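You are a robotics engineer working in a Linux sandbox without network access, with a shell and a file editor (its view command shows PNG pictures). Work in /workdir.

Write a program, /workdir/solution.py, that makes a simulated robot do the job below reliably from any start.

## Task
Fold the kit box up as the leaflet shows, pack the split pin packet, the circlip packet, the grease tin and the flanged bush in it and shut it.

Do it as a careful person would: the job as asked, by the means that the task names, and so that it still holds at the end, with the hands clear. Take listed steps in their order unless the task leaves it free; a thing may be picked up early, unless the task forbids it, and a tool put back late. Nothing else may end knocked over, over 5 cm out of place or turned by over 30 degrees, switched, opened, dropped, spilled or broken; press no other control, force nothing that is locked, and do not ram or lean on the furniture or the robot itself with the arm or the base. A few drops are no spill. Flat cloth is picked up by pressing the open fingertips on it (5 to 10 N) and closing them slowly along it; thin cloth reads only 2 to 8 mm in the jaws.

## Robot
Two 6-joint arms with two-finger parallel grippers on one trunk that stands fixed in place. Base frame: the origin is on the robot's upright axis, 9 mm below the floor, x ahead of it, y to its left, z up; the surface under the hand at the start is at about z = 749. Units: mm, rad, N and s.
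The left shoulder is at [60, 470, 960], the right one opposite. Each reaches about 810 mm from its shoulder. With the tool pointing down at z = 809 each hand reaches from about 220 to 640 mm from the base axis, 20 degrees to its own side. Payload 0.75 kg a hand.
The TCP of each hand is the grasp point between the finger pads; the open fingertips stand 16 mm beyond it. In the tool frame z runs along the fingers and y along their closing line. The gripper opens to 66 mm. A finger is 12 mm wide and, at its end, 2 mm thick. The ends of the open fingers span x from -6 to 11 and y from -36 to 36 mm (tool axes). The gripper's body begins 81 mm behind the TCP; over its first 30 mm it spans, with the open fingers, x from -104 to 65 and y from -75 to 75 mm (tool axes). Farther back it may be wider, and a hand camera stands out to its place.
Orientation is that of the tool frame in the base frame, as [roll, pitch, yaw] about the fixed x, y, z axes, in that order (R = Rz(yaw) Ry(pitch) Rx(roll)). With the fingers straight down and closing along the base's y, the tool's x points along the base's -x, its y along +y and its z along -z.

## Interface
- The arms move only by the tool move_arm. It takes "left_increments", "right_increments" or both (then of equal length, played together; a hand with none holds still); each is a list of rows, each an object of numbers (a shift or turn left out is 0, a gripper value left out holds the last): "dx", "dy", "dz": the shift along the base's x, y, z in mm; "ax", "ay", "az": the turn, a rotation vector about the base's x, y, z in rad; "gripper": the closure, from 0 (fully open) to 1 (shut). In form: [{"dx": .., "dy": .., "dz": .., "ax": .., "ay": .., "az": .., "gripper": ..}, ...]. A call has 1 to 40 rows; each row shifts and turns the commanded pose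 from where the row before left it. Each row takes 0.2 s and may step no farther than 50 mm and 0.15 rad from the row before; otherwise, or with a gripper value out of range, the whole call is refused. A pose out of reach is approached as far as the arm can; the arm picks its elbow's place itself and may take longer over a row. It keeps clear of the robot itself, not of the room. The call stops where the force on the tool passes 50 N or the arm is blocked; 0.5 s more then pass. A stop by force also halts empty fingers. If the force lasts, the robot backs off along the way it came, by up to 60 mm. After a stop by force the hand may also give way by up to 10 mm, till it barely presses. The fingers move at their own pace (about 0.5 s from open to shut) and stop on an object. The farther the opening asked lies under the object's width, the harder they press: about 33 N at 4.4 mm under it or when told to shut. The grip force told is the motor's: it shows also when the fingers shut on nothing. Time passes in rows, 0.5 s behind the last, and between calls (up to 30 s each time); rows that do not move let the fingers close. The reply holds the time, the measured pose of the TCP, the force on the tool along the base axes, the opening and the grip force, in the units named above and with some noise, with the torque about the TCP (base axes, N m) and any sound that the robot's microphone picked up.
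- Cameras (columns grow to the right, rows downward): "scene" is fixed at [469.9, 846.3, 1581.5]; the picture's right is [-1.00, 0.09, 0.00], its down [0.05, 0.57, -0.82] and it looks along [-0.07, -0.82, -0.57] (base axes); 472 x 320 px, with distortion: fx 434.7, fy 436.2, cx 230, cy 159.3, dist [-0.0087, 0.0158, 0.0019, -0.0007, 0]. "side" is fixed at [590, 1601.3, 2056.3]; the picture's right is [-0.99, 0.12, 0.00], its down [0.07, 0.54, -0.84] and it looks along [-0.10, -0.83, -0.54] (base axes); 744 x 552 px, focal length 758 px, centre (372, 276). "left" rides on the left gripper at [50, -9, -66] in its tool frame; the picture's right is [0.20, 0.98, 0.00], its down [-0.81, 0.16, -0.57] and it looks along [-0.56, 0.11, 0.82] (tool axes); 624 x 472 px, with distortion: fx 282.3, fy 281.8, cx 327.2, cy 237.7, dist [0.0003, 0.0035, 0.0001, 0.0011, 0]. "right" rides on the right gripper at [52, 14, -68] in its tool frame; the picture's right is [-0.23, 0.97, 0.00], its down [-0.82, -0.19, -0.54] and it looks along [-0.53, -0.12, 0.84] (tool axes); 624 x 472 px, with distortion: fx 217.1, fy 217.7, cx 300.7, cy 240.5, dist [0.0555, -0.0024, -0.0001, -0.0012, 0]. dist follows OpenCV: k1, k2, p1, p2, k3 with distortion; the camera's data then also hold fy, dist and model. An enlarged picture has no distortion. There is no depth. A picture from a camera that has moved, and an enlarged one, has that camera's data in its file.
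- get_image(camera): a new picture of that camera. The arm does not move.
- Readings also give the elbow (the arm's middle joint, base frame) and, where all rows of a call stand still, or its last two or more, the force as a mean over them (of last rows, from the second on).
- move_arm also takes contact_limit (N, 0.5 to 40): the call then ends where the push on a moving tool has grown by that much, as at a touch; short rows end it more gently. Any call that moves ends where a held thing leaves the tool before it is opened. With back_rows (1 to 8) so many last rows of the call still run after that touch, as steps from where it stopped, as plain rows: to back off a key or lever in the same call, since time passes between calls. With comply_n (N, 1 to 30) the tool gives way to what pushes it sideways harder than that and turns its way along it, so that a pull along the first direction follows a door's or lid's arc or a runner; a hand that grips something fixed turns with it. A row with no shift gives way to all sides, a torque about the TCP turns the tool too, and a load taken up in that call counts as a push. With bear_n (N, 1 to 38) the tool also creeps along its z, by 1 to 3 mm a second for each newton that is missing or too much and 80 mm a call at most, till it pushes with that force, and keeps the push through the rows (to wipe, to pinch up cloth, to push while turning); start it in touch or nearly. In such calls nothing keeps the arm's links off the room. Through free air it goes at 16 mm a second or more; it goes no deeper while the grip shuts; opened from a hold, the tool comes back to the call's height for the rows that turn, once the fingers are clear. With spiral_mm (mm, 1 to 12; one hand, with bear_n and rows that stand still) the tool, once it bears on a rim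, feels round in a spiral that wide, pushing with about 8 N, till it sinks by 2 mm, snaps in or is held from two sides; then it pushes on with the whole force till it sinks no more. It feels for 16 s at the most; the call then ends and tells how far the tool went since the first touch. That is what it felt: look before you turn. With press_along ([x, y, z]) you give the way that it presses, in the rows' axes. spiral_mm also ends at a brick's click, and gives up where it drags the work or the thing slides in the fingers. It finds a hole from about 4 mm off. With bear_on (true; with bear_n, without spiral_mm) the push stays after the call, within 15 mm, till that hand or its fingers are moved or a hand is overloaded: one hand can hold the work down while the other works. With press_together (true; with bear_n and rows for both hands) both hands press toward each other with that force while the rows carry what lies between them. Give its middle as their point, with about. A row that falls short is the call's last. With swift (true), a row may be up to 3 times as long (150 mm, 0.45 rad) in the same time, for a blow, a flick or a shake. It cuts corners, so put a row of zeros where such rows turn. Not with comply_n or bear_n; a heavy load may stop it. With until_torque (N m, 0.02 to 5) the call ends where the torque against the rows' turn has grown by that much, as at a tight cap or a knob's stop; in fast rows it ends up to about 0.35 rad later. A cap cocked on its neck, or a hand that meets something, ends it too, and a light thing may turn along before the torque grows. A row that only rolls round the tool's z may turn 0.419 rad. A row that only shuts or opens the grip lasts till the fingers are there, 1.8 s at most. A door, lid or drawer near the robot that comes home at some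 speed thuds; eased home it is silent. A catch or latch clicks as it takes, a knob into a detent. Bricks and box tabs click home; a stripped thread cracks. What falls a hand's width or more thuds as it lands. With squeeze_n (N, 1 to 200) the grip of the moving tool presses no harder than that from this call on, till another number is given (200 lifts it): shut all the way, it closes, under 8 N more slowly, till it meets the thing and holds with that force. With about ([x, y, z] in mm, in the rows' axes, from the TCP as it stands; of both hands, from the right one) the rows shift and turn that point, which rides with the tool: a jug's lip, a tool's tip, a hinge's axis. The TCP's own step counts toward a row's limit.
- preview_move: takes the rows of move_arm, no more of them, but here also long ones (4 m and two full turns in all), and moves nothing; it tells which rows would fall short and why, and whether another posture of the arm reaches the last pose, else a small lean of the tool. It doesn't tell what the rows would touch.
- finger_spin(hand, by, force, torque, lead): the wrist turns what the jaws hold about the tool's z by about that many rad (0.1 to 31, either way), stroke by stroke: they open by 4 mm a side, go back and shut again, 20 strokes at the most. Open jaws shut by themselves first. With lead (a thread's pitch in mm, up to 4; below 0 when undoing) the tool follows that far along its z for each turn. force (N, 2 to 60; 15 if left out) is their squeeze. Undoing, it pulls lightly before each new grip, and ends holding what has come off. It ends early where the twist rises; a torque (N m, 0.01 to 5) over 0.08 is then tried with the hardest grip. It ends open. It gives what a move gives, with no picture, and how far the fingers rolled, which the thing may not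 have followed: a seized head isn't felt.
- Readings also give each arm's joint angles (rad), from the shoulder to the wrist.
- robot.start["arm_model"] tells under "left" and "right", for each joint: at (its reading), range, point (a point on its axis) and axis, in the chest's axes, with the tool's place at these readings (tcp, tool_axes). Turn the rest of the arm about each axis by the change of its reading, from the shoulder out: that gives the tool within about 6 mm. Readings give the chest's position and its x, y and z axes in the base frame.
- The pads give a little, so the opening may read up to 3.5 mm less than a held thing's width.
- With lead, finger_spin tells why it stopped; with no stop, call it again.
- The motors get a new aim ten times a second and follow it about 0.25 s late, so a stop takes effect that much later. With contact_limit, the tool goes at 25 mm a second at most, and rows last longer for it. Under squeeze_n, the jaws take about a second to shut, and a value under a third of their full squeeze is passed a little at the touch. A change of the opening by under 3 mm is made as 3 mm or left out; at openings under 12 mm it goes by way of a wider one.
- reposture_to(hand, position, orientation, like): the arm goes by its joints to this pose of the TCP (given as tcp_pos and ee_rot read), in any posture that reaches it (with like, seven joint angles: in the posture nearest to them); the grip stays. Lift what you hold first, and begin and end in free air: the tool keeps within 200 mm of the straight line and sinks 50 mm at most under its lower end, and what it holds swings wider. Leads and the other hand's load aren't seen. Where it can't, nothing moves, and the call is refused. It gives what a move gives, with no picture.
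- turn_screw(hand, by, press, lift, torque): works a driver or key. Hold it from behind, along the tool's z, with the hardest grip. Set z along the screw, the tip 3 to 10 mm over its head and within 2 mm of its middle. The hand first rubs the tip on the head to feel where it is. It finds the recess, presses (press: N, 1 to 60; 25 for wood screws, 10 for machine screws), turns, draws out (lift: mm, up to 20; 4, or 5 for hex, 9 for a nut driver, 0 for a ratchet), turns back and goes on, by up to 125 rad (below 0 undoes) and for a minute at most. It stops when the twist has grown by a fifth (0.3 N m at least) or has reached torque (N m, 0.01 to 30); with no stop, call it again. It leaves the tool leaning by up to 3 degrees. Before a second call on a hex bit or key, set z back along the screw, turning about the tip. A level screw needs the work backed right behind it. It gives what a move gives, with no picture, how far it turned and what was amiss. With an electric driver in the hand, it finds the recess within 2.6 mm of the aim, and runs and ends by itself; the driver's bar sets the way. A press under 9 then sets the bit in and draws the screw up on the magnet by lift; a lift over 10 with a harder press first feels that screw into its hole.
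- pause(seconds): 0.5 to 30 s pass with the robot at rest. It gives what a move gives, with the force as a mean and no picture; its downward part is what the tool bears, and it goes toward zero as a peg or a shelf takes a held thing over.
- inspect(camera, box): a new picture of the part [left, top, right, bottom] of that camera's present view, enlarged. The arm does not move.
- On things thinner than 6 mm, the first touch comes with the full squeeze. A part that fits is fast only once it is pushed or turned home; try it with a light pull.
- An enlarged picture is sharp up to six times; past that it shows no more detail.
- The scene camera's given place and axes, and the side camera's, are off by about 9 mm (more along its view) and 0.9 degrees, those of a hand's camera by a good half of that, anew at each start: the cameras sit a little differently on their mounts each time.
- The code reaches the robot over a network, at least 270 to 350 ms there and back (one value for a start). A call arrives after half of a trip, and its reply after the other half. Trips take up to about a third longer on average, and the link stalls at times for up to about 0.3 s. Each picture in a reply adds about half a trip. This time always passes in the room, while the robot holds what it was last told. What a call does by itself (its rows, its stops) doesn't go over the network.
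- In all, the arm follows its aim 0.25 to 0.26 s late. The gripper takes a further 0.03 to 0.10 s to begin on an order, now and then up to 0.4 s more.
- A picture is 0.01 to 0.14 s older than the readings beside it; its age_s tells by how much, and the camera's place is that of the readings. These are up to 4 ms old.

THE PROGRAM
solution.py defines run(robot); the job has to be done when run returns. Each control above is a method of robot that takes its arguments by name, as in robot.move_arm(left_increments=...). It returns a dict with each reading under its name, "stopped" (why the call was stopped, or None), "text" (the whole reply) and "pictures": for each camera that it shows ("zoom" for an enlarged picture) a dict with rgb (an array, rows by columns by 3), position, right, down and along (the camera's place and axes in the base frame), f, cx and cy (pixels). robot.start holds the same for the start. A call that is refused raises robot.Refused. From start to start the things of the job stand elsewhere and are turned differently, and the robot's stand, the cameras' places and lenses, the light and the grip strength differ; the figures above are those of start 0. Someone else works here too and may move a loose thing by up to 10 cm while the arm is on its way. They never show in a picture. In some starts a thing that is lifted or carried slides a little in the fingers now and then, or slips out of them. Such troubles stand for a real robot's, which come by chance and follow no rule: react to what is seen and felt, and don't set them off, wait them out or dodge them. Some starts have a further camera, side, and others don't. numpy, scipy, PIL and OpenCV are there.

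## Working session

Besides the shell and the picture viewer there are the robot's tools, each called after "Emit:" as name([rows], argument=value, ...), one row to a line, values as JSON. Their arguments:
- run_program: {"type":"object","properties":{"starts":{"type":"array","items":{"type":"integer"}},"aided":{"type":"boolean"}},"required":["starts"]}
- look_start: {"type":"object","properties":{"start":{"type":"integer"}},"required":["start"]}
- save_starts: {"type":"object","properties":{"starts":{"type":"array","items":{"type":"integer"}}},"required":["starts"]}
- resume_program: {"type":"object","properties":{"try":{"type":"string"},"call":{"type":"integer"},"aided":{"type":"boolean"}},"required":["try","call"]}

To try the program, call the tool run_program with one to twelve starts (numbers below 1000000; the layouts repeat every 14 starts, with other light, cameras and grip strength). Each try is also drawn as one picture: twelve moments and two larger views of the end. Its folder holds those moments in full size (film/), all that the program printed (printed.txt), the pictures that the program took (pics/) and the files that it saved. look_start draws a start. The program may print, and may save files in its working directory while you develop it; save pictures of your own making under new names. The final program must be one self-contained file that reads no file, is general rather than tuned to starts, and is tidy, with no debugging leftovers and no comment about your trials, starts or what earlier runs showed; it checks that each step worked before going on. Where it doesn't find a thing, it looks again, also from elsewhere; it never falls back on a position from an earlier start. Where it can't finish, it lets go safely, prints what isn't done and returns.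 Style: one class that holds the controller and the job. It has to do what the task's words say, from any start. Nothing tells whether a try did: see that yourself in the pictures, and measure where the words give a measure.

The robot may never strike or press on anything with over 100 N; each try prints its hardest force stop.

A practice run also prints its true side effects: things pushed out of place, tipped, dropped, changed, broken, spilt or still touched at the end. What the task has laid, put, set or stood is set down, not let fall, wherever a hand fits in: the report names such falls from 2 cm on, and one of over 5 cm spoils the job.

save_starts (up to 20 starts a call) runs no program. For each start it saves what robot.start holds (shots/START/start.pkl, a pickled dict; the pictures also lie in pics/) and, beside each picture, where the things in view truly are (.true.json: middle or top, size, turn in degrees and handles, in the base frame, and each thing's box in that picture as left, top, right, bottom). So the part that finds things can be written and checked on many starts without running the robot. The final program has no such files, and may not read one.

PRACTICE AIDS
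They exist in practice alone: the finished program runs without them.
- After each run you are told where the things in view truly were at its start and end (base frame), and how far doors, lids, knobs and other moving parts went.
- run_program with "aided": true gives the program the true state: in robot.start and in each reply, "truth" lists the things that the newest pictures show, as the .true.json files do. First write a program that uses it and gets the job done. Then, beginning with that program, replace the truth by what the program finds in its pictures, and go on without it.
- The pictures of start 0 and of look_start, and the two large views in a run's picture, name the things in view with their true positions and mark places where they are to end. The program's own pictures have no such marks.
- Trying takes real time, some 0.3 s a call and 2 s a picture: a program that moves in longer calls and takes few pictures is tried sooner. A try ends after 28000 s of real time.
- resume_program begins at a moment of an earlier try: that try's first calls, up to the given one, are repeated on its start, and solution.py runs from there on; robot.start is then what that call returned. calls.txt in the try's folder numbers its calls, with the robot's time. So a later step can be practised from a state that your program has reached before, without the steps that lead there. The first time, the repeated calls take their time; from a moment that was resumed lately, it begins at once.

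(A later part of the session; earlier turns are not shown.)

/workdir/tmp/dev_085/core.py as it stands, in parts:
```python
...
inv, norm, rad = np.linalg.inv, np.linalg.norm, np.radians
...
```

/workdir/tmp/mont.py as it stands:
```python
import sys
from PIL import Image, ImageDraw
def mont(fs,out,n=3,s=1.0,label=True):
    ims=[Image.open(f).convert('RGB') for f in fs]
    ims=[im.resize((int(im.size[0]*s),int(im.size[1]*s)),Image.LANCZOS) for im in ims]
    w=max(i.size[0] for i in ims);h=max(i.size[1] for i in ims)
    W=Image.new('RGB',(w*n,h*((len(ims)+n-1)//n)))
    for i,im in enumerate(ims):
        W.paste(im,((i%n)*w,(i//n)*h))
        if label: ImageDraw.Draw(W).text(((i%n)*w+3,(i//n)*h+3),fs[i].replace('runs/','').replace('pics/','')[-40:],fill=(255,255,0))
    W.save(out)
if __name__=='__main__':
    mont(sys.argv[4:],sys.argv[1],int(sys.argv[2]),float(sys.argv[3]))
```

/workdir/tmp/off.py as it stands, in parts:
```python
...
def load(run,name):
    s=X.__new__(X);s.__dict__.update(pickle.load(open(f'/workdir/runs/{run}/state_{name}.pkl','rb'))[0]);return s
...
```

View /workdir/tmp/m.png

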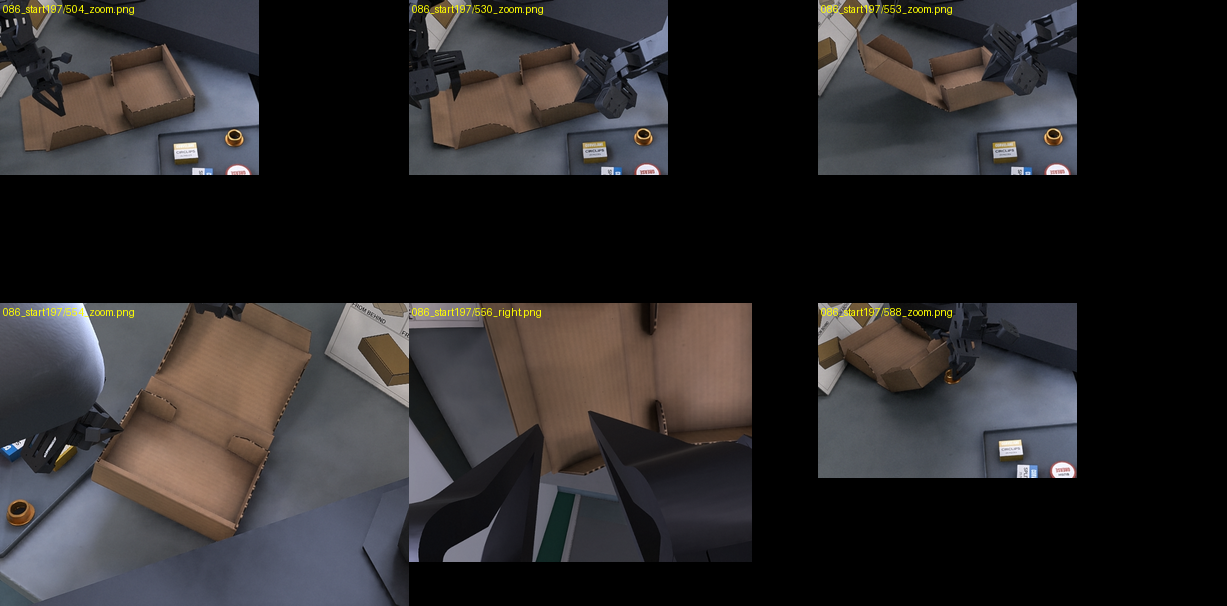

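```bash
cd /workdir; P=runs/086_start197/pics; python tmp/mont.py tmp/m.png 3 0.65 $P/566_left.png $P/575_right.png $P/589_zoom.png $P/590_right.png $P/601_zoom.png $P/614_zoom.png; ls runs/086_start197/film; for i in 556_right 575_right 590_right; do cat $P/$i.json | cut -c1-170; echo; done
```

```text
00_0s.png
01_50s.png
02_96s.png
03_165s.png
04_264s.png
05_375s.png
06_596s.png
07_778s.png
08_963s.png
09_1190s.png
10_1407s.png
11_1725s.png
{"position": [357.2, -341.8, 1046.6], "right": [-0.4401, 0.8759, -0.1977], "down": [0.6415, 0.4607, 0.6134], "along": [0.6283, 0.1431, -0.7647], "f": 311.1, "cx": 293.3, 

{"position": [295.5, -31.9, 907.8], "right": [-0.4869, 0.8644, 0.1256], "down": [0.6372, 0.2531, 0.7279], "along": [0.5974, 0.4344, -0.6741], "f": 311.1, "cx": 293.3, "cy

{"position": [367.8, -272.7, 906.5], "right": [-0.9469, -0.3106, -0.0831], "down": [-0.32, 0.8851, 0.338], "along": [-0.0315, 0.3466, -0.9375], "f": 311.1, "cx": 293.3, "
```

View /workdir/tmp/m.png

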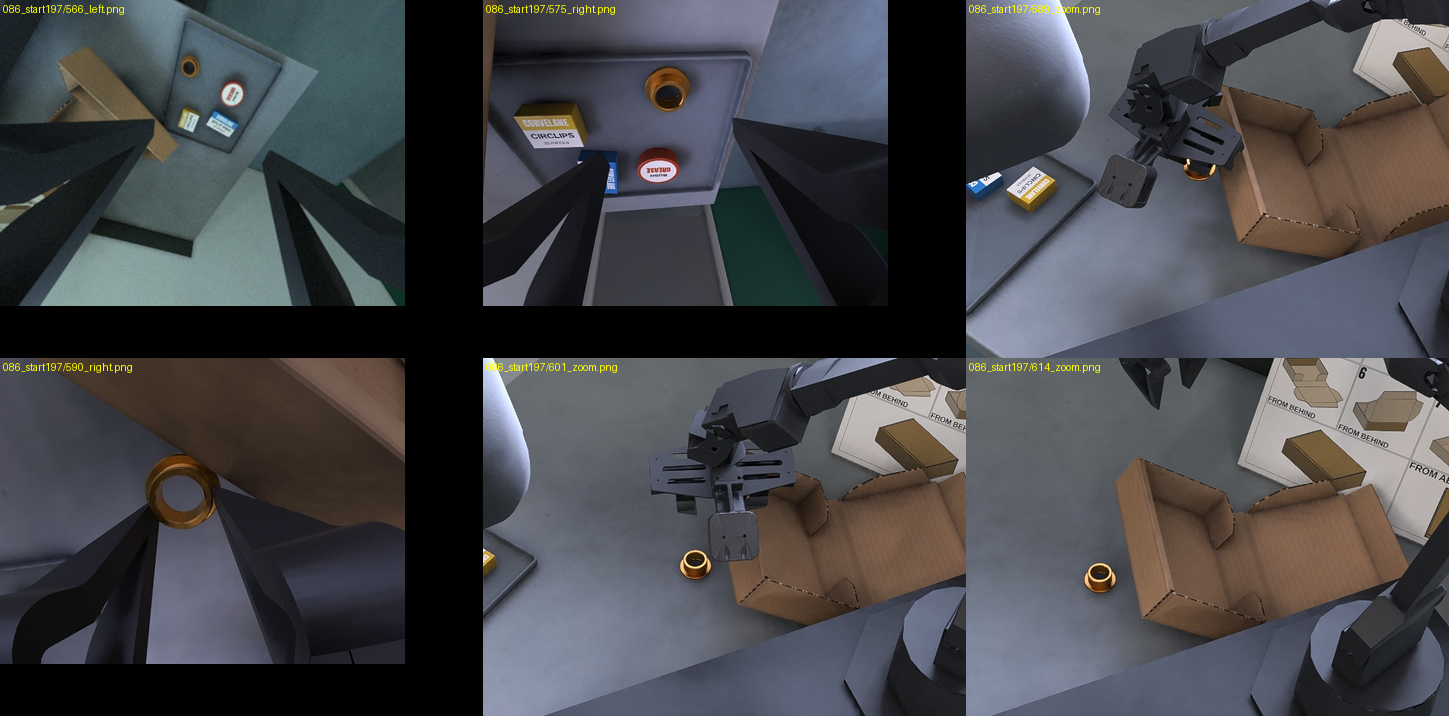

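```bash
cd /workdir; cat > tmp/a.py <<'E'
import json,numpy as np
P='runs/086_start197/pics/'
def hit(n,u,v,z):
    c=json.load(open(P+n+'.json'));d=np.array(c['along'])+(u-c['cx'])/c['f']*np.array(c['right'])+(v-c['cy'])/c['f']*np.array(c['down']);p=np.array(c['position']);return p+d*(z-p[2])/d[2]
for z in(760,800,865):
    a,b=hit('566_left',58/.65,64/.65,z),hit('566_left',162/.65,162/.65,z);print(z,a.round(),b.round(),np.linalg.norm(a-b))
a,b=hit('566_left',185/.65,18/.65,760),hit('566_left',165/.65,127/.65,760);print(a.round(),b.round(),np.linalg.norm(a-b))
a,b=hit('554_zoom',100/.55,(458-303)/.55,798),hit('554_zoom',240/.55,(515-303)/.55,798);print(a.round(),b.round(),np.linalg.norm(a-b))
E
python tmp/a.py; sed -n 1,330p dev/core.py
```

```text
760 [ 194. -158.  760.] [ 495. -172.  760.] 301.0946307385179
800 [ 214. -127.  800.] [ 480. -140.  800.] 267.07263856467404
865 [245. -77. 865.] [457. -87. 865.] 211.78690128217784
[303.  95. 760.] [424. -84. 760.] 215.339784698609
[ 383. -101.  798.] [ 224. -251.  798.] 218.00803465583505
"""Folds the kit box, packs the four parts from the tray into it and shuts it."""
import contextlib
import copy
import itertools
import re

import cv2
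import numpy as np
from scipy.ndimage import map_coordinates
from scipy.optimize import least_squares
from scipy.signal import fftconvolve
from scipy.spatial import ConvexHull
from scipy.spatial.transform import Rotation

inv, norm, rad = np.linalg.inv, np.linalg.norm, np.radians
deg = np.degrees  # dev
EX, EY, EZ = np.eye(3)


def rx(a):
    c, s = np.cos(a), np.sin(a)
    return np.array([[1, 0, 0], [0, c, -s], [0, s, c]])


def ry(a):
    c, s = np.cos(a), np.sin(a)
    return np.array([[c, 0, s], [0, 1, 0], [-s, 0, c]])


def rz(a):
    c, s = np.cos(a), np.sin(a)
    return np.array([[c, -s, 0], [s, c, 0], [0, 0, 1]])


def turn(vector):
    return cv2.Rodrigues(np.array(vector, float))[0]


def turn_of(matrix):
    return Rotation.from_matrix(matrix).as_rotvec()


def pose(rotation=None, place=(0, 0, 0)):
    frame = np.eye(4)
    frame[:3, 3] = place
    if rotation is not None:
        frame[:3, :3] = rotation
    return frame


def put(frame, points):
    return np.asarray(points, float) @ frame[:3, :3].T + frame[:3, 3]


def unit(vector):
    vector = np.asarray(vector, float)
    return vector / np.maximum(norm(vector, axis=-1, keepdims=True), 1e-9)


def heading(frame):
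    return np.arctan2(frame[1, 0], frame[0, 0])


def blend(first, second, share):
    swing = turn(share * turn_of(second[:3, :3] @ first[:3, :3].T))
    return pose(swing @ first[:3, :3], first[:3, 3] + share * (second[:3, 3] - first[:3, 3]))


def lattice(spans, step):
    axes = [np.linspace(low, high, int(np.ceil((high - low) / step)) + 1) for low, high in spans]
    return np.stack(np.meshgrid(*axes, indexing='ij'), -1).reshape(-1, len(spans))


def sample(image, pixels):
    return map_coordinates(image, [pixels[..., 1], pixels[..., 0]], order=1, mode='constant')


# The arms. Joint angles are mirrored for the left arm so that both share one model.
HANDS = {'left': -1, 'right': 1}
OTHER = {'left': 'right', 'right': 'left'}
UPPER_ARM, FOREARM, HAND = np.array([59.55, 0, 300]), 300.0, 199.8
LOW = np.array([-3.05, -1.81, 0.25, -3.05, -1.83, -3.05])
HIGH = np.array([3.05, 1.22, 3.10, 3.05, 2.19, 3.05])
GIVE = np.array([18, 4, 4, 40, 15, 40]) * 1e-3      # rad per N m
TIP = pose(place=(4.2, 0, 16))                         # the fingertips in the tool frame
OPEN = 66.0
FINGER = np.array([(x, y, z) for z, xs, ys in (
    (16, (-2, 10), (0, 2)), (-32, (-18, 21), (3, 22)), (-50, (-25, 29), (5, 26)),
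    (-62, (-25, 27), (5, 26)), (-80, (-20, 15), (5, 26))) for x in xs for y in ys], float)
FINGER_FACES = np.unique(ConvexHull(FINGER).equations.round(3), axis=0)
BLOCKS = np.array([((-38, 32), (-75, 75), (-112, -81)), ((-106, -30), (-25, 25), (-135, -84)),
                   ((-32, 32), (-38, 38), (-225, -110)), ((36, 68), (-32, 32), (-92, -56))], float)
BALL = 34 * np.r_[np.eye(3), -np.eye(3), unit(list(itertools.product((1, -1), repeat=3)))]
PLATFORM = lattice([(-200, 184), (-620, 620), (772, 838)], 2000)
SHELL = np.concatenate([lattice(block, 30) for block in BLOCKS])

# The blank, in its own frame: x to the right, y toward the lid, z up from the bench.
# Each panel: its parent, a point on its crease, the crease's axis and its outline.
CARD = 3.0
BENCH = 742.0                                          # a first guess; the cameras measure it


def both_halves(half):
    return half + [(-x, y) for x, y in reversed(half)]


PANELS = {
    'floor': (None, None, None, both_halves([(101.5, -71.5), (101.5, 71.5)])),
    'front': ('floor', (0, -71.5), -EX, both_halves([(103, -120.7), (103, -77.5), (101.5, -71.5)])),
    'top': ('front', (0, -120.7), -EX, both_halves([(99, -127.7), (99, -120.7)])),
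    'inner': ('top', (0, -127.7), -EX, both_halves(
        [(39, -174.8), (41, -177.7), (71, -177.7), (73, -174.8), (96.4, -174.8), (99, -127.7)])),
    'back': ('floor', (0, 71.5), EX, both_halves([(101.3, 71.5), (101.3, 120.7)])),
    'lid': ('back', (0, 120.7), EX, both_halves([(97, 120.7), (97, 254.2)])),
    'flap': ('lid', (0, 254.2), EX, both_halves([(92.4, 254.2), (80.3, 294.3)])),
}
for _s in (1, -1):
    for _name, _parent, _point, _axis, _outline in (
            ('side', 'floor', (101.5, 0), -_s * EY,
             [(101.5, -68.2), (150.7, -68.2), (150.7, 68.2), (101.5, 68.2)]),
            ('front ear', ('side', _s), (126.7, -68.2), -EX,
             [(104.5, -128.4), (138.8, -128.4), (148.7, -108.3), (148.7, -68.2), (104.5, -68.2)]),
            ('back ear', ('side', _s), (126.7, 68.2), EX,
             [(104.5, 68.2), (148.7, 68.2), (148.7, 104.3), (138.8, 124.5), (104.5, 124.5)]),
            ('wing', 'lid', (97, 187), -_s * EY,
             [(97, 126.8), (104.2, 128), (113.4, 133.7), (122.6, 144.1), (130.6, 157.1),
              (137.8, 171.3), (137.8, 231.2), (97, 247.3)])):
        PANELS[_name, _s] = (_parent, (_s * _point[0], _point[1]), _axis,
                             [(_s * x, y) for x, y in _outline][::_s])
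CREASES = [name for name in PANELS if name != 'floor']


def rim_points():
    """Points round each panel: its number, the place, the way out, and the number of the panel creased there."""
    for number, (name, panel) in enumerate(PANELS.items()):
        ring = np.pad(panel[3], ((0, 0), (0, 1)))
        for a, b in zip(ring, np.roll(ring, -1, 0)):
            length, way = norm(b - a), unit(b - a)
            out = np.cross(way, EZ)
            crease = sum(k for k, (parent, point, axis, _) in enumerate(PANELS.values())
                         if k and (parent == name or k == number) and abs(axis @ way) > .99 and abs((a[:2] - point) @ out[:2]) < 1)
            for along in np.linspace(2.5, length - 2.5, int(length / 5) + 1) if length > 8 else ():
                yield number, a + along * way, out, crease


RIMS = [np.array(column) for column in zip(*rim_points())]
BOUNDS = np.array([np.resize(ConvexHull(panel[3]).equations, (8, 3)) for panel in PANELS.values()])


class Core:
    """Controller."""
    squeeze = 200
    dry = clicked = False

    def __init__(self, robot):
        self.robot = robot
        self.now = robot.start
        chest = np.array(robot.start['chest position'])
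        self.shoulder = {h: chest + robot.start['arm_model'][h]['point'][1] for h in HANDS}
        self.zero = {h: np.zeros(6) for h in HANDS}          # true joint angles less the readings
        self.mount = {}                                      # each hand camera in its tool frame
        self.aim = {h: pose(place=8 * EZ) @ self.reading(h) for h in HANDS}      # the commanded pose
        self.drift = {h: np.zeros(6) for h in HANDS}         # the way each joint last moved
        self.push = {h: np.zeros(3) for h in HANDS}
        self.width = {h: self.now[h + '_gripper_width'] for h in HANDS}
        self.goal = {h: self.joints(h) for h in HANDS}
        self.lag, self.lag_spread = {}, {}
        for hand in HANDS:
            self.lag[hand] = np.r_[np.zeros(6), 2.5, 2, 6, 1.5, 3, 4, 2, 4, 2, 1.4, np.zeros(6)]
            spread = np.r_[3, 3, 4, 15, 15, 8, .5, .5, 5, 1, 2, 2, 1, 2, 1, .4, np.ones(6)]
            self.lag_spread[hand] = np.diag(spread ** 2)
            self.mount[hand] = inv(self.reading(hand)) @ self.lens_pose(robot.start['pictures'][hand])
        self.fixed = {name: self.lens_pose(shot) for name, shot in robot.start['pictures'].items()
                      if name not in HANDS}
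        self.lens = {name: {k: v for k, v in shot.items() if k != 'rgb'}
                     for name, shot in robot.start['pictures'].items()}
        self.rest = {'left': np.array([-.55, -.2, 1.85, 0, 1.45, 0]), 'right': np.array([.3, -.2, 1.85, 0, 1.45, 0])}
        self.box = None
        self.fold = dict.fromkeys(CREASES, 0.0)

    # ------------------------------------------------------------------ kinematics

    def chain(self, hand, q):
        """The joints' axes, a point on each axis, and the tool frame."""
        waist = rz(q[0])
        elbow = self.shoulder[hand] + waist @ ry(q[1]) @ UPPER_ARM
        fore = waist @ ry(q[1] + q[2]) @ rz(q[3])
        wrist = elbow + FOREARM * fore[:, 2]
        tool = fore @ ry(q[4]) @ rz(q[5])
        axes = np.array([EZ, waist[:, 1], waist[:, 1], fore[:, 2], fore[:, 1], tool[:, 2]])
        points = np.array([self.shoulder[hand]] * 2 + [elbow] + [wrist] * 3)
        return axes, points, pose(tool, wrist + HAND * tool[:, 2])

    def solve(self, hand, tool, near):
        """The joint angles nearest to `near` for a tool frame; out of reach, the stretched arm."""
        wrist = tool[:3, 3] - HAND * tool[:3, 2] - self.shoulder[hand]
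        upper, crank = norm(UPPER_ARM), np.arctan2(UPPER_ARM[0], UPPER_ARM[2])
        bend = np.arccos(np.clip((wrist @ wrist - upper ** 2 - FOREARM ** 2) / (2 * upper * FOREARM), -1, 1))
        lean = (np.arctan2(np.hypot(*wrist[:2]), wrist[2])
                - np.arctan2(FOREARM * np.sin(bend), upper + FOREARM * np.cos(bend)))
        waist = np.arctan2(wrist[1], wrist[0])
        m = (rz(waist) @ ry(lean + bend)).T @ tool[:3, :3]
        q = np.array([waist, lean - crank, bend + crank, np.arctan2(m[1, 2], m[0, 2]),
                      np.arccos(np.clip(m[2, 2], -1, 1)), np.arctan2(m[2, 1], -m[2, 0])])
        if near is None:
            return q
        flipped = q + [0, 0, 0, np.pi, -2 * q[4], np.pi]
        options = [near + (x - near + np.pi) % (2 * np.pi) - np.pi for x in (q, flipped)]
        return min(options, key=lambda x: np.abs(x - near).sum())

    def reading(self, hand):
        return pose(Rotation.from_euler('xyz', self.now[hand + '_ee_rot']).as_matrix(),
                    self.now[hand + '_tcp_pos'])

    def joints(self, hand):
        if self.dry:
            return self.goal[hand]
        s = HANDS[hand]
        told = np.delete(self.now[hand + '_joint angles'], 2) * [s, 1, 1, s, 1, s]
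        tool = self.reading(hand)
        axes, points, model = self.chain(hand, told)
        miss = np.r_[(tool[:3, 3] - model[:3, 3]) / .1, turn_of(tool[:3, :3] @ model[:3, :3].T) / 1e-3]
        slope = np.r_[np.cross(axes, model[:3, 3] - points).T / .1, axes.T / 1e-3]
        return told + np.linalg.solve(slope.T @ slope + np.eye(6) / 7e-4 ** 2, slope.T @ miss)

    def tip_at(self, hand, q):
        return self.chain(hand, q + self.zero[hand])[2] @ TIP

    def joints_for(self, hand, tip, near):
        zero = self.zero[hand]
        return self.solve(hand, tip @ inv(TIP), None if near is None else near + zero) - zero

    def tip(self, hand):
        """Where the fingertips truly are."""
        return self.tip_at(hand, self.joints(hand))

    def wanted(self, hand):
        """Where the fingertips were last sent."""
        return self.tip_at(hand, self.goal[hand])

    # ------------------------------------------------------------------ motion

    def lag_terms(self, hand, q, drift, relief=0):
        """Maps the lag model (aim offset, sag, friction, local rest) to each joint's lag in rad."""
        axes, points, tool = self.chain(hand, q)
        weights = ((1, .79, .27 * points[1] + .73 * points[2]), (2, .73, .37 * points[2] + .63 * points[3]),
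                   (5, .96, put(tool, (-15, 0, -106))))
        load = np.zeros(6)
        for last, mass, place in weights:
            load[:last + 1] += (np.cross(place - points, -9.81e-3 * mass * EZ) * axes).sum(1)[:last + 1]
        slope = np.r_[np.cross(axes, tool[:3, 3] - points).T * 1e-3, axes.T * .2]
        offset = np.linalg.solve(slope.T @ slope + 1e-4 * np.eye(6), slope.T) * [1, 1, 1, .2, .2, .2]
        return 1e-3 * np.c_[offset, np.diag(load)[:, [1, 2, 4]], -np.diag(drift),
                            -np.eye(6)[1] * drift * np.abs(load - relief), np.eye(6)]

    def learn_lag(self, hand, travel):
        """Kalman update of the lag model from an arm at rest in free air."""
        q = self.joints(hand)
        terms = self.lag_terms(hand, q, self.drift[hand])
        axes, points, tool = self.chain(hand, q)
        slope = np.r_[np.cross(axes, tool[:3, 3] - points).T / .6, axes.T / 4e-3]
        miss = slope @ (q - self.solve(hand, self.aim[hand], q) - terms @ self.lag[hand])
        terms = slope @ terms
        spread = self.lag_spread[hand]
        spread[-6:, -6:] += np.diag([1, 2, 3, 2, 2, 2]) ** 2 * min(1, .1 + 3 * travel)
        gain = spread @ terms.T @ inv(terms @ spread @ terms.T + np.eye(6))
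        self.lag[hand] = self.lag[hand] + gain @ miss
        self.lag_spread[hand] = spread - gain @ terms @ spread
        self.advance(hand, self.lag[hand][:6] * np.repeat((1, 1e-3), 3))
        self.lag[hand][:6] = 0

    def advance(self, hand, step):
        self.aim[hand] = pose(turn(step[3:]) @ self.aim[hand][:3, :3], self.aim[hand][:3, 3] + step[:3])

    def row(self, hand, q, push, width):
        """The rows that bring the joints to q, with the fingertips pushing as asked."""
        self.drift[hand] = np.clip(self.drift[hand] + (q - self.goal[hand]) / 8e-4, -1, 1)
        self.goal[hand], self.push[hand], self.width[hand] = q, push, width
        axes, points, tool = self.chain(hand, q)
        torque = np.cross(axes, (tool @ TIP)[:3, 3] - points) @ push * 1e-3
        order = q - self.lag_terms(hand, q, self.drift[hand], torque) @ self.lag[hand] + GIVE * torque
        aim, last = self.chain(hand, order)[2], self.aim[hand]
        step = np.r_[aim[:3, 3] - last[:3, 3], turn_of(aim[:3, :3] @ last[:3, :3].T)]
        step /= max(1, norm(step[:3]) / 45, norm(step[3:]) / .14)
        self.advance(hand, step)
        row = dict(zip(('dx', 'dy', 'dz', 'ax', 'ay', 'az'), step.tolist()))
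        return dict(row, gripper=float(np.clip(1 - width / OPEN, 0, 1)))

    def play(self, tracks, free=True):
        """Plays one list of (joints, push, width) for each hand, a row for each entry."""
        if self.dry:
            for hand, track in tracks.items():
                self.goal[hand], self.push[hand], self.width[hand] = track[-1]
            return
        before, length, done = dict(self.goal), max(map(len, tracks.values())), 0
        while done < length:
            count = -(-(length - done) // -(-(length - done) // 40))
            rows = {hand + '_increments': [self.row(hand, *track[min(done + k, len(track) - 1)]) for k in range(count)]
                    for hand, track in tracks.items()}
            self.now = self.robot.move_arm(**rows, squeeze_n=self.squeeze)
            self.clicked |= 'click' in self.now['text']
            fault = self.now['stopped']
            if fault:
                for hand in HANDS:
                    if hand in tracks or hand + ' hand' in fault:
                        self.resume(hand, hand + ' hand' in fault)
                slip = re.search(r'row (\d+).*left the tool', fault)
                if not slip:
                    raise RuntimeError(f"a move was {fault.split(' (the')[0]}")
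                print('  slip stop', slip[1])  # dev
                count = int(slip[1]) - (done + int(slip[1]) == length)
            done += count
        for hand in tracks:
            if hand + ' hand out of reach' in self.now['text']:
                print('  out of reach', hand)  # dev
                self.resume(hand, False)
                if norm((self.tip(hand) - self.tip_at(hand, tracks[hand][-1][0]))[:3, 3]) > 12:
                    raise RuntimeError(f'the {hand} hand fell short')
            elif free and norm(self.push[hand]) < .01:
                self.learn_lag(hand, np.abs(self.goal[hand] - before[hand]).max())

    def resume(self, hand, reset):
        """Takes the commanded pose up again after a stop: it was reset to the reading, or is reckoned from it."""
        q = self.goal[hand] = self.joints(hand)
        self.push[hand], self.aim[hand] = np.zeros(3), self.reading(hand)
        if not reset:
            self.aim[hand] = self.chain(hand, q - self.lag_terms(hand, q, self.drift[hand]) @ self.lag[hand])[2]
            self.lag_spread[hand][:6, :6] += np.diag([6, 6, 6, 20, 20, 20]) ** 2

    def track(self, hand, tips, speed, push=None, width=None):
```

```bash
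cd /workdir; P=runs/086_start197/pics; python tmp/mont.py tmp/m.png 3 0.75 $P/530_zoom.png $P/531_zoom.png $P/532_left.png $P/553_zoom.png $P/554_zoom.png $P/555_left.png; for i in 532_left 555_left 530_zoom 553_zoom; do cat $P/$i.json | cut -c1-220; echo; done; sed -n 330,420p dev/core.py
```

```text
{"position": [316.8, -98.3, 853.5], "right": [-0.3425, 0.6139, -0.7112], "down": [0.6578, 0.6973, 0.285], "along": [0.6708, -0.3702, -0.6427], "f": 242.8, "cx": 317.5, "cy": 237.3, "fy": 243.5, "dist": [0.0541, -0.0083, 

{"position": [319.3, -101.2, 914.8], "right": [-0.3644, 0.6012, -0.7112], "down": [0.6453, 0.7136, 0.2726], "along": [0.6714, -0.3595, -0.648], "f": 242.8, "cx": 317.5, "cy": 237.3, "fy": 243.5, "dist": [0.0541, -0.0083,

{"position": [922.3, 217.6, 1438.9], "right": [-0.4766, 0.8791, 0.0], "down": [0.5712, 0.3097, -0.7601], "along": [-0.6683, -0.3623, -0.6498], "f": 746.5, "cx": 344.8, "cy": 139.3, "age_s": 0.082}

{"position": [922.3, 217.6, 1438.9], "right": [-0.4766, 0.8791, 0.0], "down": [0.5712, 0.3097, -0.7601], "along": [-0.6683, -0.3623, -0.6498], "f": 746.5, "cx": 346.6, "cy": 139.3, "age_s": 0.097}

    def track(self, hand, tips, speed, push=None, width=None):
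        """Rows through the fingertip poses, eased in and out; push and width change on the way."""
        rate, last = min(.55, speed / 60), self.wanted(hand)
        postures, places, times = [self.goal[hand]], [-1], [0]
        for index, tip in enumerate(tips):
            length, angle = norm(tip[:3, 3] - last[:3, 3]), norm(turn_of(tip[:3, :3] @ last[:3, :3].T))
            count = int(max(length / 8, angle / .03)) + 1
            for share in np.arange(1, count + 1) / count:
                q = self.joints_for(hand, blend(last, tip, share), postures[-1])
                times.append(times[-1] + max(length / count / speed, angle / count / rate,
                                             np.abs(q - postures[-1]).max() / rate / 1.2, 1e-3))
                postures.append(q)
                places.append(index - 1 + share)
            last = tip
        postures = np.array(postures)
        if (postures[1:] < LOW).any() or (postures[1:] > HIGH).any():
            raise RuntimeError(f'the {hand} hand cannot reach')
        count = int(np.ceil(times[-1] / .2)) + 2
        pace = np.minimum(1, np.minimum(np.arange(1, count + 1) / 2, np.arange(count, 0, -1) / 3))
        pushes = np.vstack([self.push[hand], self.push[hand] if push is None else push])
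        widths = np.atleast_1d(self.width[hand] if width is None else width)
        rows = []
        for share in np.cumsum(pace) / pace.sum():
            place = np.interp(share * times[-1], times, places)
            stage = share if len(pushes) == 2 else place + 1
            rows.append((np.array([np.interp(share * times[-1], times, column) for column in postures.T]),
                         np.array([np.interp(stage, np.arange(len(pushes)), column) for column in pushes.T]),
                         np.interp(place, np.arange(len(widths)), widths)))
        return rows

    def move(self, hand, *tips, speed=100, push=None, width=None, free=True):
        self.play({hand: self.track(hand, tips or [self.wanted(hand)], speed, push, width)}, free)

    def settle(self, hand, within=1.0):
        for _ in range(3):
            if norm(self.tip(hand)[:3, 3] - self.wanted(hand)[:3, 3]) < within:
                break
            goal, self.goal[hand] = self.goal[hand], self.joints(hand)
            self.play({hand: [(goal, self.push[hand], self.width[hand])]})

    def wait(self, seconds):
        if not self.dry:
            self.now = self.robot.pause(seconds=seconds)

    def swing(self, hand, q, width=None):
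        """Goes through free air by the joints."""
        start = self.goal[hand]
        tips = [self.tip_at(hand, start + share * (q - start)) for share in np.linspace(0, 1, 13)[1:]]
        self.move(hand, *tips, speed=170, width=width)

    # ------------------------------------------------------------------ cameras

    @staticmethod
    def lens_pose(shot):
        u, _, v = np.linalg.svd(np.c_[shot['right'], shot['down'], shot['along']])
        return pose(u @ v, shot['position'])

    @staticmethod
    def pixels(shot, points):
        """Projects points given in the camera's frame."""
        depth = np.maximum(points[..., 2], 1e-3)
        x, y = points[..., 0] / depth, points[..., 1] / depth
        k = shot.get('dist', np.zeros(5))
        r = np.minimum(x * x + y * y, 3.5)
        gain = 1 + r * (k[0] + r * (k[1] + r * k[4]))
        a, b = np.clip(x, -2, 2), np.clip(y, -2, 2)
        u = x * gain + 2 * k[2] * a * b + k[3] * (r + 2 * a * a)
        v = y * gain + 2 * k[3] * a * b + k[2] * (r + 2 * b * b)
        return np.stack([shot['f'] * u + shot['cx'], shot.get('fy', shot['f']) * v + shot['cy']], -1)

    def hulls(self, hand, q, width):
        """The arm as convex lumps, each given by its corners."""
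        _, points, tool = self.chain(hand, q + self.zero[hand])
        crank = points[1] + rz(q[0]) @ ry(q[1]) @ (UPPER_ARM * EZ)
        return ([put(tool, (FINGER + width / 2 * EY) * [1, s, 1]) for s in (1, -1)]
                + [put(tool, list(itertools.product(*block))) for block in BLOCKS]
                + [np.r_[points[2] + BALL, points[3] + BALL], np.r_[points[1] + 1.6 * BALL, points[2] + BALL, crank + BALL]])

    def shoot(self, camera, about=None, radius=200):
        """A picture with its true camera pose and a mask of what the arms leave in sight."""
        if about is None:
            shot = dict(self.robot.get_image(camera=camera)['pictures'][camera])
        else:
            lens = self.lens[camera]
            centre = put(inv(self.fixed[camera]), about)
            middle, reach = self.pixels(lens, centre), lens['f'] * radius / centre[2] * np.array([1.25, .85])
            size = 2 * np.array([lens['cx'], lens['cy']])
            frame = np.r_[np.clip(middle - reach, 0, size - 40), np.clip(middle + reach, 30, size - 10)]
            shot = dict(self.robot.inspect(camera=camera, box=[int(v) for v in frame])['pictures']['zoom'])
        shot['name'] = camera
        if camera in HANDS:
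```

View /workdir/tmp/m.png

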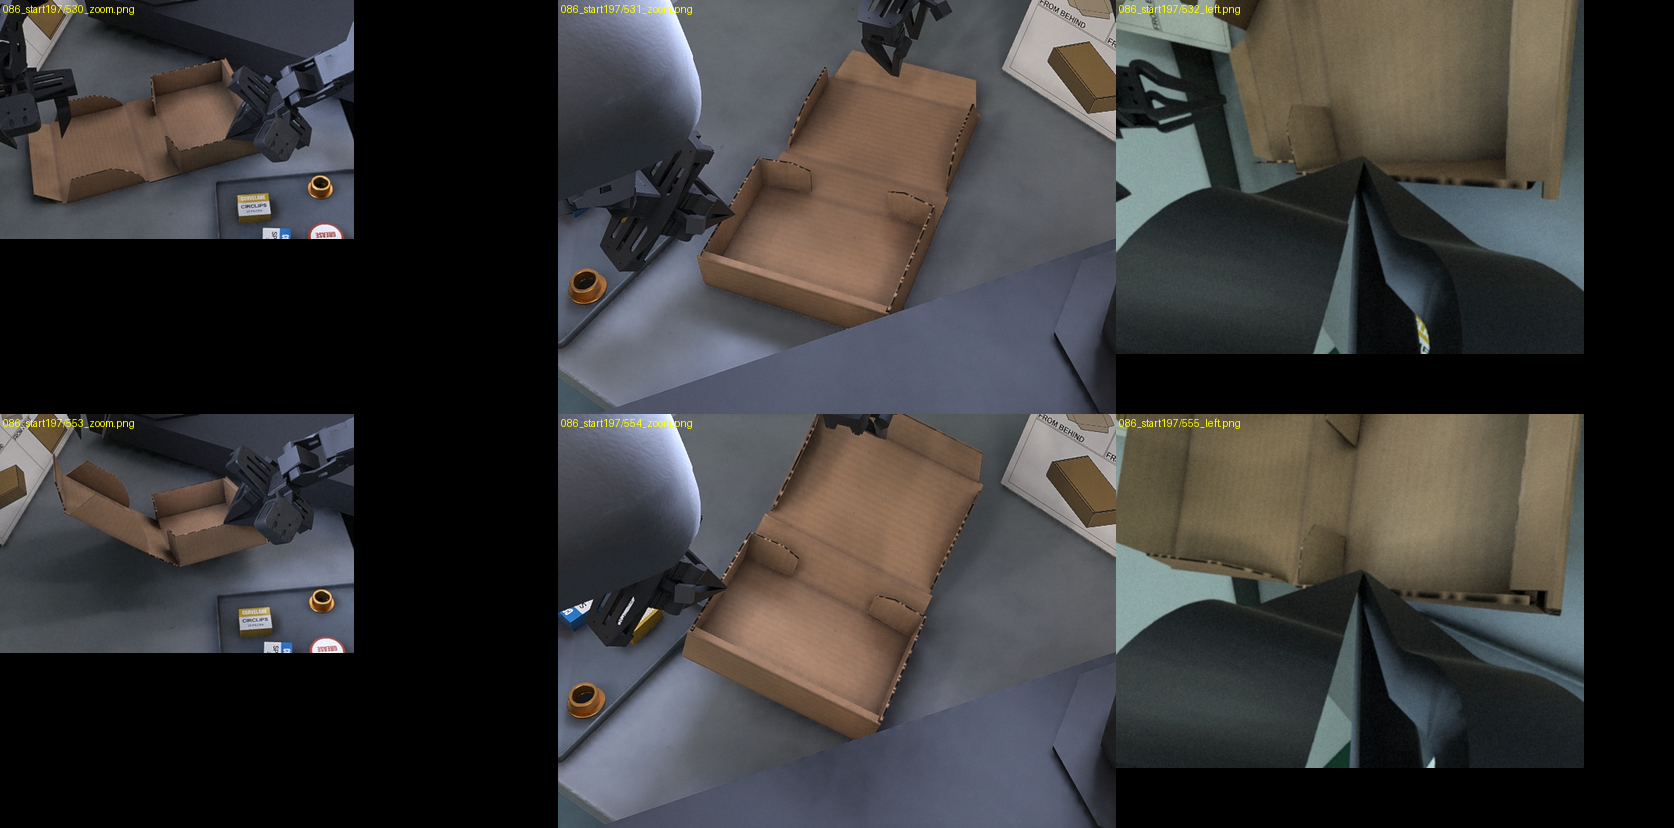

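```bash
cd /workdir; sed -n '/def shadow/,$p' dev/see.py; cat runs/08[125]_start*/full.txt | grep -o "] look [0-9.]*" | awk '{printf "%.2f\n", int($3*20)/20}' | sort | uniq -c | tr '\n' ';'; echo; sed -n '/STEP 15/,$p' runs/085_start171/full.txt | cut -c1-200 | grep -v "choose\|{" | head -32
```

```text
    def shadow(self, shot, fold):
        """The card's outline in a picture of a quarter of the size."""
        mask, view = np.zeros(shot['free'][::4, ::4].shape, 'u1'), inv(shot['pose']) @ self.box
        spots = self.pixels(shot, put(view, self.folded(self.frames(fold), *CORNERS)))
        for ring in np.clip(4 * spots, -1e5, 1e5).astype('i4').reshape(len(PANELS), -1, 2):
            cv2.fillConvexPoly(mask, cv2.convexHull(ring), 1, shift=4)
        return mask > 0

    def tint(self, shot):
        """For each pixel of that size: its area in square cm, counted against the card where it lacks the card's colour."""
        hue, free, inside = shot['hue'][::4, ::4], shot['free'][::4, ::4] > .99, self.shadow(shot, self.fold)
        if min((free & inside).sum(), (free & ~inside).sum()) < 200:
            return 0 * hue
        card, ground = np.percentile(hue[free & inside], 60), np.percentile(hue[free & ~inside], 40)
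        area = (.4 * norm(shot['pose'][:3, 3] - put(self.box, (0, 0, 25))) / shot['f']) ** 2
        return free * min(area, .2) * np.clip((4 * hue - 2 * card - 2 * ground) / max(card - ground, .06), -1, 1)

    def evidence(self, shots, fold):
        """How well the pictures bear these folds out, by the card's rims and its outline."""
        finds = [self.match(shot, self.box, fold, 2.5, 2) for shot in shots]
        return sum(2 * np.minimum(found['strength'] / 8, 1).sum() - .7 * len(found['sought'])
                   + .5 * shot['tint'][self.shadow(shot, fold)].sum() for shot, found in zip(shots, finds))

    def refine(self, shots, spread, reaches):
        """Fits the box's place and folds to the rims; returns the share found and each fold's uncertainty."""
        box, fold = self.box, np.array([self.fold[name] for name in CREASES])
        scale = np.r_[.05, 8, 8, [spread[name] for name in CREASES], [1.2] * 3 * len(shots)]

        def errors(x):
            y = x * scale
            self.box, self.fold = box @ pose(rz(y[0]), (*y[1:3], 0)), dict(zip(CREASES, fold + y[3:3 + len(fold)]))
            frames = self.frames(self.fold)
            parts = [self.misses(shot, found, pose(place=slip) @ inv(shot['pose']) @ self.box, frames)
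                     for shot, found, slip in zip(shots, finds, y[3 + len(fold):].reshape(-1, 3))]
            gaps = np.concatenate(parts) / reach * 3
            return np.r_[np.sign(gaps) * np.sqrt(np.log1p(gaps ** 2)) * .7, x]
        x = np.zeros(len(scale))
        for reach in reaches:
            finds = [self.match(shot, self.box, self.fold, reach) for shot in shots]
            fit = least_squares(errors, x, max_nfev=8)
            x = fit.x
            rest = errors(x)[:-len(x)]
        doubt = np.sqrt(np.diag(inv(fit.jac.T @ fit.jac))) * scale
        return (np.abs(rest) < .8).sum() / (sum(len(found['sought']) for found in finds) + 30), dict(zip(CREASES, doubt[3:]))

    def fit(self, shots, changed):
        """The box's place and folds from pictures, where the creases named may be far from their guess."""
        moving = set(changed)
        for name in CREASES:
            if PANELS[name][0] in moving:
                moving.add(name)
        skip, start = [k for k, name in enumerate(PANELS) if name in moving], (self.box, self.fold)
        for reach, step in ((24, 4), (126, 7)):
            self.box, self.fold = start
            self.locate(shots, skip, reach, step)
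            self.refine(shots, dict.fromkeys(CREASES, .5), (6, 3))
            for shot in shots:
                shot['tint'] = self.tint(shot)
            for name in sorted(changed, key=CREASES.index) + [name for name in CREASES if name not in self.fast]:
                guess, rate = start[1][name], .12 if name in changed else .3
                angles = {self.fold[name], *np.arange(0, max(guess + 25, 30 * (name in changed)), 5 if name in changed else 8.)}
                self.fold = max(({**self.fold, name: angle} for angle in angles),
                                key=lambda fold: self.evidence(shots, fold) - rate * min(abs(fold[name] - guess), 30)
                                - 4 * (name not in changed and fold[name] != self.fold[name]))
            loose = [name for name in CREASES if name in changed or abs(self.fold[name] - start[1][name]) > 3]
            share, doubt = self.refine(shots, {name: 8 if name in loose else 1 for name in CREASES}, (5, 3, 2))
            if share > .35:
                break
        self.fold = {name: start[1][name] if name in self.fast else angle * (angle > 3.5 or start[1][name] < 0)
                     for name, angle in self.fold.items()}
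        return share, doubt

    def refit(self, shots):
        """As fit, for a box that may have sprung into any of its usual shapes."""
        self.fit(shots, ())
        for names, shapes in SHAPES.items():
            if names[0] not in self.fast:
                self.fold = max([self.fold] + [{**self.fold, **dict(zip(names, shape))} for shape in shapes],
                                key=lambda fold: self.evidence(shots, fold))
                self.fit(shots, names)

    def glance(self):
        middle = put(self.box, (0, 50, 25))
        shots = [self.shoot(camera, middle, 240) for camera in self.fixed]
        for hand in HANDS:
            if not shots or unit(put(inv(self.tip(hand) @ inv(TIP) @ self.mount[hand]), middle))[2] > .3 and norm((self.tip(hand)[:3, 3] - middle)[:2]) < 330:
                shots.append(self.shoot(hand))
        return shots

    def look(self, expect=(), place=None):
        """Brings the box's place and folds up to date, from what is expected and what the cameras show."""
        self.fold.update(expect)
        self.box = self.box if place is None else place
        if not self.dry:
            self.fit(self.glance(), list(expect))
      2 0.10;      2 0.25;      1 0.30;     13 0.35;     26 0.40;     49 0.45;    159 0.50;    249 0.55;    283 0.60;    233 0.65;     94 0.70;     74 0.75;     42 0.80;      5 0.85;
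STEP 15 shut the lid t=1599 call 755
[769] lid: box[0 0 0] y0 t0 lid=51 | r [ 72.8 -8.9 119.7] e[-2.2 1.1 1.4] F[2 3 0] w0 g0 | l [-55. -54.4 52. ] e[-0.9 -1.3 -1.7] F[ 1 -2 15] w0 g26
[775] look 0.44: box[1 0 0] y-1 t0
[779] tuck: box[1 0 0] y-1 t0 Rbe=90 flap=62 lid=56 | l [-59.8 -42. 134.9] e[ 0.2 -1.2 -1.5] F[0 0 3] w45 g0
[785] stop: box[1 0 0] y-1 t0 Lbe=90 back=90 | r [-58.4 83.4 0.9] e[1.6 2.4 0.4] F[ 5 1 23] w66 g0 | l [-60.1 -41.8 134.6] e[-0.1 -1. -1.8] F[0 0 2] w45 g0
[786] tuck: box[ 1 -3 0] y-1 t0 back=87 flap=82 lid=63 | l [-60.2 -43.5 115.6] e[-0.2 -0.7 -1.8] F[ 0 -4 4] w42 g1
[787] tuck: box[ 1 -3 0] y-1 t0 flap=102 lid=62 | l [-60.7 -42.2 103.1] e[-0.7 2.3 0.1] F[ 0 -4 4] w34 g2
[788] tuck: box[ 1 -3 0] y-1 t0 flap=108 lid=70 | l [-61. -44.3 88.9] e[-1. 1.5 -1. ] F[ 0 -5 4] w29 g2
[789] tuck: box[ 1 -2 0] y-1 t0 flap=106 lid=81 | l [-60.9 -47. 66.2] e[-0.9 1.7 -1.9] F[ 0 -3 3] w32 g2
[790] eased: box[ 1 -3 0] y0 t0 flap=96 lid=83 | l [-60.9 -51.5 63.7] e[-0.9 -0.8 -4.4] F[1 3 0] w32 g1
[791] left: box[ 1 -3 0] y0 t0 | l [-60.7 -51.6 63.9] e[-0.7 -1. -4.2] F[0 1 1] w32 g1
[796] over: box[ 1 -3 0] y0 t0 | r [ 40.7 -34.9 72.8] e[ 0.7 0.1 -2.2] F[0 0 1] w0 g25 | l [-60.8 -51.7 63.9] e[-0.8 -1. -4.1] F[0 3 1] w32 g1
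[798] gone: box[ 1 -4 0] y0 t0 flap=92 | r [ 40.7 -34.9 72.8] e[ 0.7 0.1 -2.2] F[-1 0 2] w0 g26
[799] shut: box[ 1 -4 0] y0 t0 flap=87 lid=92 | r [ 40.8 -36.6 53.5] e[ 0.8 -1.6 0. ] F[ 0 -2 4] w0 g25
[801] shut: box[ 1 -4 0] y0 t0 | r [ 41. -36.7 53.2] e[ 1. -1.7 -0.3] F[-1 -1 3] w0 g26
[813] look 0.62 BAD flap 73/87: box[ 0 -1 0] y-0 t0
[825] review BAD Rbe 96/89 BAD Lbe 98/89 BAD lid 85/93 BAD flap 80/87: box[-1 0 0] y-0 t0
STEP 15 shut the lid t=1756 call 825
shut the lid: the left hand has no room
[834] look 0.57 BAD Rbe 96/89 BAD Lbe 98/89 BAD flap 80/87: box[-1 0 0] y-0 t0
[846] review BAD Rbe 96/89 BAD Lbe 98/89 BAD flap 79/87: box[-1 0 0] y-0 t0
MARK end 848
[851] look 0.53 BAD Rbe 96/89 BAD Lbe 98/89: box[0 0 0] y-0 t0
```

```bash
cd /workdir; grep -B1 -A1 "] look 0.[0-2]" runs/08[125]_start*/full.txt | cut -c1-210; sed -n '/STEP 8/,/STEP 9/p' runs/085_start195/full.txt | cut -c1-200 | grep -v "choose\|{" | head -14; sed -n '/STEP 10/,/STEP 11/p' runs/085_start171/full.txt | cut -c1-200 | grep -v "choose\|{" | head -24; sed -n '/def locate/,/def shadow/p' dev/see.py
```

```text
runs/081_start164/full.txt-[178] ear: box[ 1 -1 1] y-0 t0 Rfe=137 Rs=83 | r [ 77.6 -39.4 34.6] e[-0.3 -0.9 1.2] F[ 0 0 -1] w2 g22
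runs/081_start164/full.txt:[186] look 0.26 BADPOSE [0.4 5.4] 0.2 BAD Rfe 72/80: box[ 0 -5 1] y-1 t0 Rfe=80 Rs=81
runs/081_start164/full.txt-STEP 5 fold the left front ear t=390 call 186
--
runs/081_start167/full.txt-[649] hook: box[18 35 61] y-14 t59 Rfe=79 front=65 inner=46 top=38 | r [ 66.8 -66.1 21.4] e[-4.2 -1.5 7.9] F[ 0 1 14] w14 g33
runs/081_start167/full.txt:[653] look 0.12 BADPOSE [44.4 29.1] 19.4 BAD Rfe 98/79 BAD inner 111/46 BAD top 70/37 BAD Rs 88/69 BAD front 80/66 BAD Ls -0/78 BAD Lfe 65/83 BAD Lbe 52/80: box[-50 -9 61] y-19 t60
runs/081_start167/full.txt-lock the front wall: the left hand has no room {'thing': 47, 'limits': 172, 'platform': 17, 'wrist': 4}
runs/081_start167/full.txt:[663] look 0.14 BADPOSE [ 20.4 -28.9] 1.1 BAD Rfe 98/77 BAD inner 111/52 BAD top 70/38 BAD front 79/48 BAD Rs 88/70 BAD Lfe 65/78 BAD Ls 21/78: box[-19 29 9] y-1 t2 Lfe=78 Rfe=77 back
runs/081_start167/full.txt-   choose r (0, 0)  18
--
runs/081_start167/full.txt-[689] bent: box[33 29 0] y-2 t0 Lfe=88 Ls=92 Rfe=81 Rs=84 | r [-77.2 4.5 29.8] e[0.4 4.5 6.7] F[ 1 -1 20] w19 g33
runs/081_start167/full.txt:[696] look 0.25 BADPOSE [ 5. -7.7] 2.6 BAD Lfe 88/79 BAD Lbe 55/79 BAD inner 115/52 BAD top 54/38 BAD front 72/47 BAD Rfe 91/80 BAD Rs 88/81: box[-5 8 0] y-3 t0 Lfe=79 Ls=80 Rs=81
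runs/081_start167/full.txt-STEP 3 fold the left back ear t=1619 call 696
STEP 8 fold the right wing t=817 call 329
   move to [ 278. -272.] -105 [-5, (5, 4), (6, -2), (6, 4), (6, -2)]
[337] carried: box[ 51 -117 1] y-0 t0 | r [ -53.2 -117.1 30.1] e[-0.7 0.8 0.6] F[-4 2 -2] w2 g21
[341] look 0.60: box[0 0 0] y-1 t0
[344] down: box[0 0 0] y-1 t0 | r [109.3 200. -0.4] e[ 0.6 -1. -2.2] F[1 0 9] w66 g0
[346] caught: box[1 0 0] y-1 t0 | r [110.8 200.8 -0.3] e[ 2.1 -0.2 -2.2] F[ 1 0 21] w58 g8
[347] raised: box[-4 0 0] y-1 t0 Rw=5 | r [107.2 200.5 1.6] e[-1.6 -0.5 -2.5] F[ 7 -1 21] w58 g10
[348] prised: box[-13 1 0] y-2 t0 Rw=21 | r [100.8 199.5 7.6] e[-5.8 -1.5 -2.7] F[ 6 0 20] w57 g9
[349] prised: box[-17 1 0] y-2 t0 Rw=49 | r [ 91.4 199.4 16.4] e[-9. -1.6 -2.8] F[ 8 -1 28] w53 g6
[355] look 0.70: box[1 0 0] y-0 t0 Rw=22
fold the right wing: a move was stopped in row 1 (right hand): the force on the tool passed its limit at 50 N
[366] look 0.67: box[-1 0 0] y-0 t0
[380] review: box[-2 0 0] y-0 t0
STEP 8 fold the right wing t=918 call 380
STEP 10 raise the back wall t=1133 call 508
   move to [ 326. -140.] -150 [-99, (5, 15)]
[512] carried: box[ 13 -104 1] y6 t1 | r [ -88.2 -115.1 28.5] e[-0.6 1.9 -1. ] F[4 2 1] w2 g22
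[517] look 0.53: box[-2 -2 0] y-0 t0
[529] down: box[-2 -2 0] y-0 t0 | r [ 0.7 265.1 0.8] e[ 0.7 -0.2 -1. ] F[ 2 0 11] w66 g0
[531] caught: box[-2 -2 0] y-0 t0 | r [ 0.5 264.2 1. ] e[ 0.5 -1.1 -0.9] F[ 3 0 23] w58 g7
[532] raised: box[-2 -2 0] y-0 t0 flap=6 | r [ 0.7 264.2 2.8] e[ 0.7 -1.1 -1.3] F[-4 7 18] w58 g9
[533] prised: box[-2 -2 0] y-0 t0 flap=0 | r [ 1.5 254.9 7.2] e[ 1.5 -8.1 -3.2] F[-5 6 12] w40 g0
[534] prised: box[-2 -2 0] y-0 t0 | r [ 1.9 250.7 14. ] e[ 1.9 -6.1 -5.1] F[-2 8 24] w39 g0
[543] look 0.52: box[ 0 -1 0] y-0 t0
STEP 10 raise the back wall t=1200 call 543
[547] down: box[ 0 -1 0] y-0 t0 | r [-25. 265.2 0.8] e[ 0. -0. -0.7] F[ 7 -2 16] w65 g0
[549] caught: box[ 0 -1 0] y-0 t0 | r [-24.9 267.3 0.7] e[ 0.1 2. -0.8] F[ 7 -1 25] w56 g3
[550] raised: box[ 0 -1 0] y-0 t0 flap=6 | r [-24.6 266.6 2.7] e[ 0.4 1.3 -1.4] F[-5 7 18] w54 g15
[551] prised: box[ 0 -1 0] y-0 t0 flap=20 | r [-24.6 267.2 8.3] e[ 0.4 4.2 -2. ] F[-5 13 19] w50 g13
[552] prised: box[ 1 -1 0] y-0 t0 flap=6 | r [-22.6 263.7 14.3] e[ 2.4 6.8 -4.8] F[-1 11 23] w40 g0
[560] look 0.50: box[ 0 -1 0] y-0 t0
STEP 10 raise the back wall t=1232 call 560
   move to [ 302. -104.] -155 [-4, (2, 18)]
[572] carried: box[ 3 -46 0] y-4 t0 | r [-99.1 -37.3 31.4] e[-0.4 -0.5 2. ] F[3 2 1] w2 g20
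[577] look 0.53: box[ 0 -1 0] y0 t0
[591] down: box[-1 -1 0] y0 t0 | r [ 2.4 264.8 1.1] e[ 2.4 -0.5 -1.1] F[ 1 0 15] w66 g0
[593] caught: box[-1 -1 0] y0 t0 | r [ 2.2 264.2 1.4] e[ 2.2 -1.1 -0.8] F[ 3 -1 27] w59 g10
[594] raised: box[-1 -1 0] y0 t0 flap=11 | r [ 2.4 264.2 3.2] e[ 2.4 -1.1 -0.8] F[ 0 5 25] w59 g12
    def locate(self, shots, skip, reach, step):
        """Searches round the box's last place for where its rims fit best."""
        moves = lattice([(-reach, reach)] * 2 + [(-reach, reach)], step)
        boxes = np.array([self.box @ pose(rz(a / 160), (x, y, 0)) for x, y, a in moves])
        score = -norm(moves, axis=1) / reach * .1
        for shot in shots:
            owner, flat, outward, alone = self.rims(shot, self.box, self.fold, 2)
            keep, frames, views = alone & ~np.isin(owner, skip), self.frames(self.fold), inv(shot['pose']) @ boxes
            inner, outer = (self.pixels(shot, self.folded(frames, owner, flat + way * outward)[keep] @ views[:, :3, :3].transpose(0, 2, 1)
                                        + views[:, None, :3, 3]) for way in (-step, step))
            score += (np.clip(sample(shot['hue'], inner) - sample(shot['hue'], outer), -.06, .06)
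                      * sample(shot['free'], inner) * sample(shot['free'], outer)).sum(1)
        self.box = boxes[score.argmax()]

    def shadow(self, shot, fold):
```

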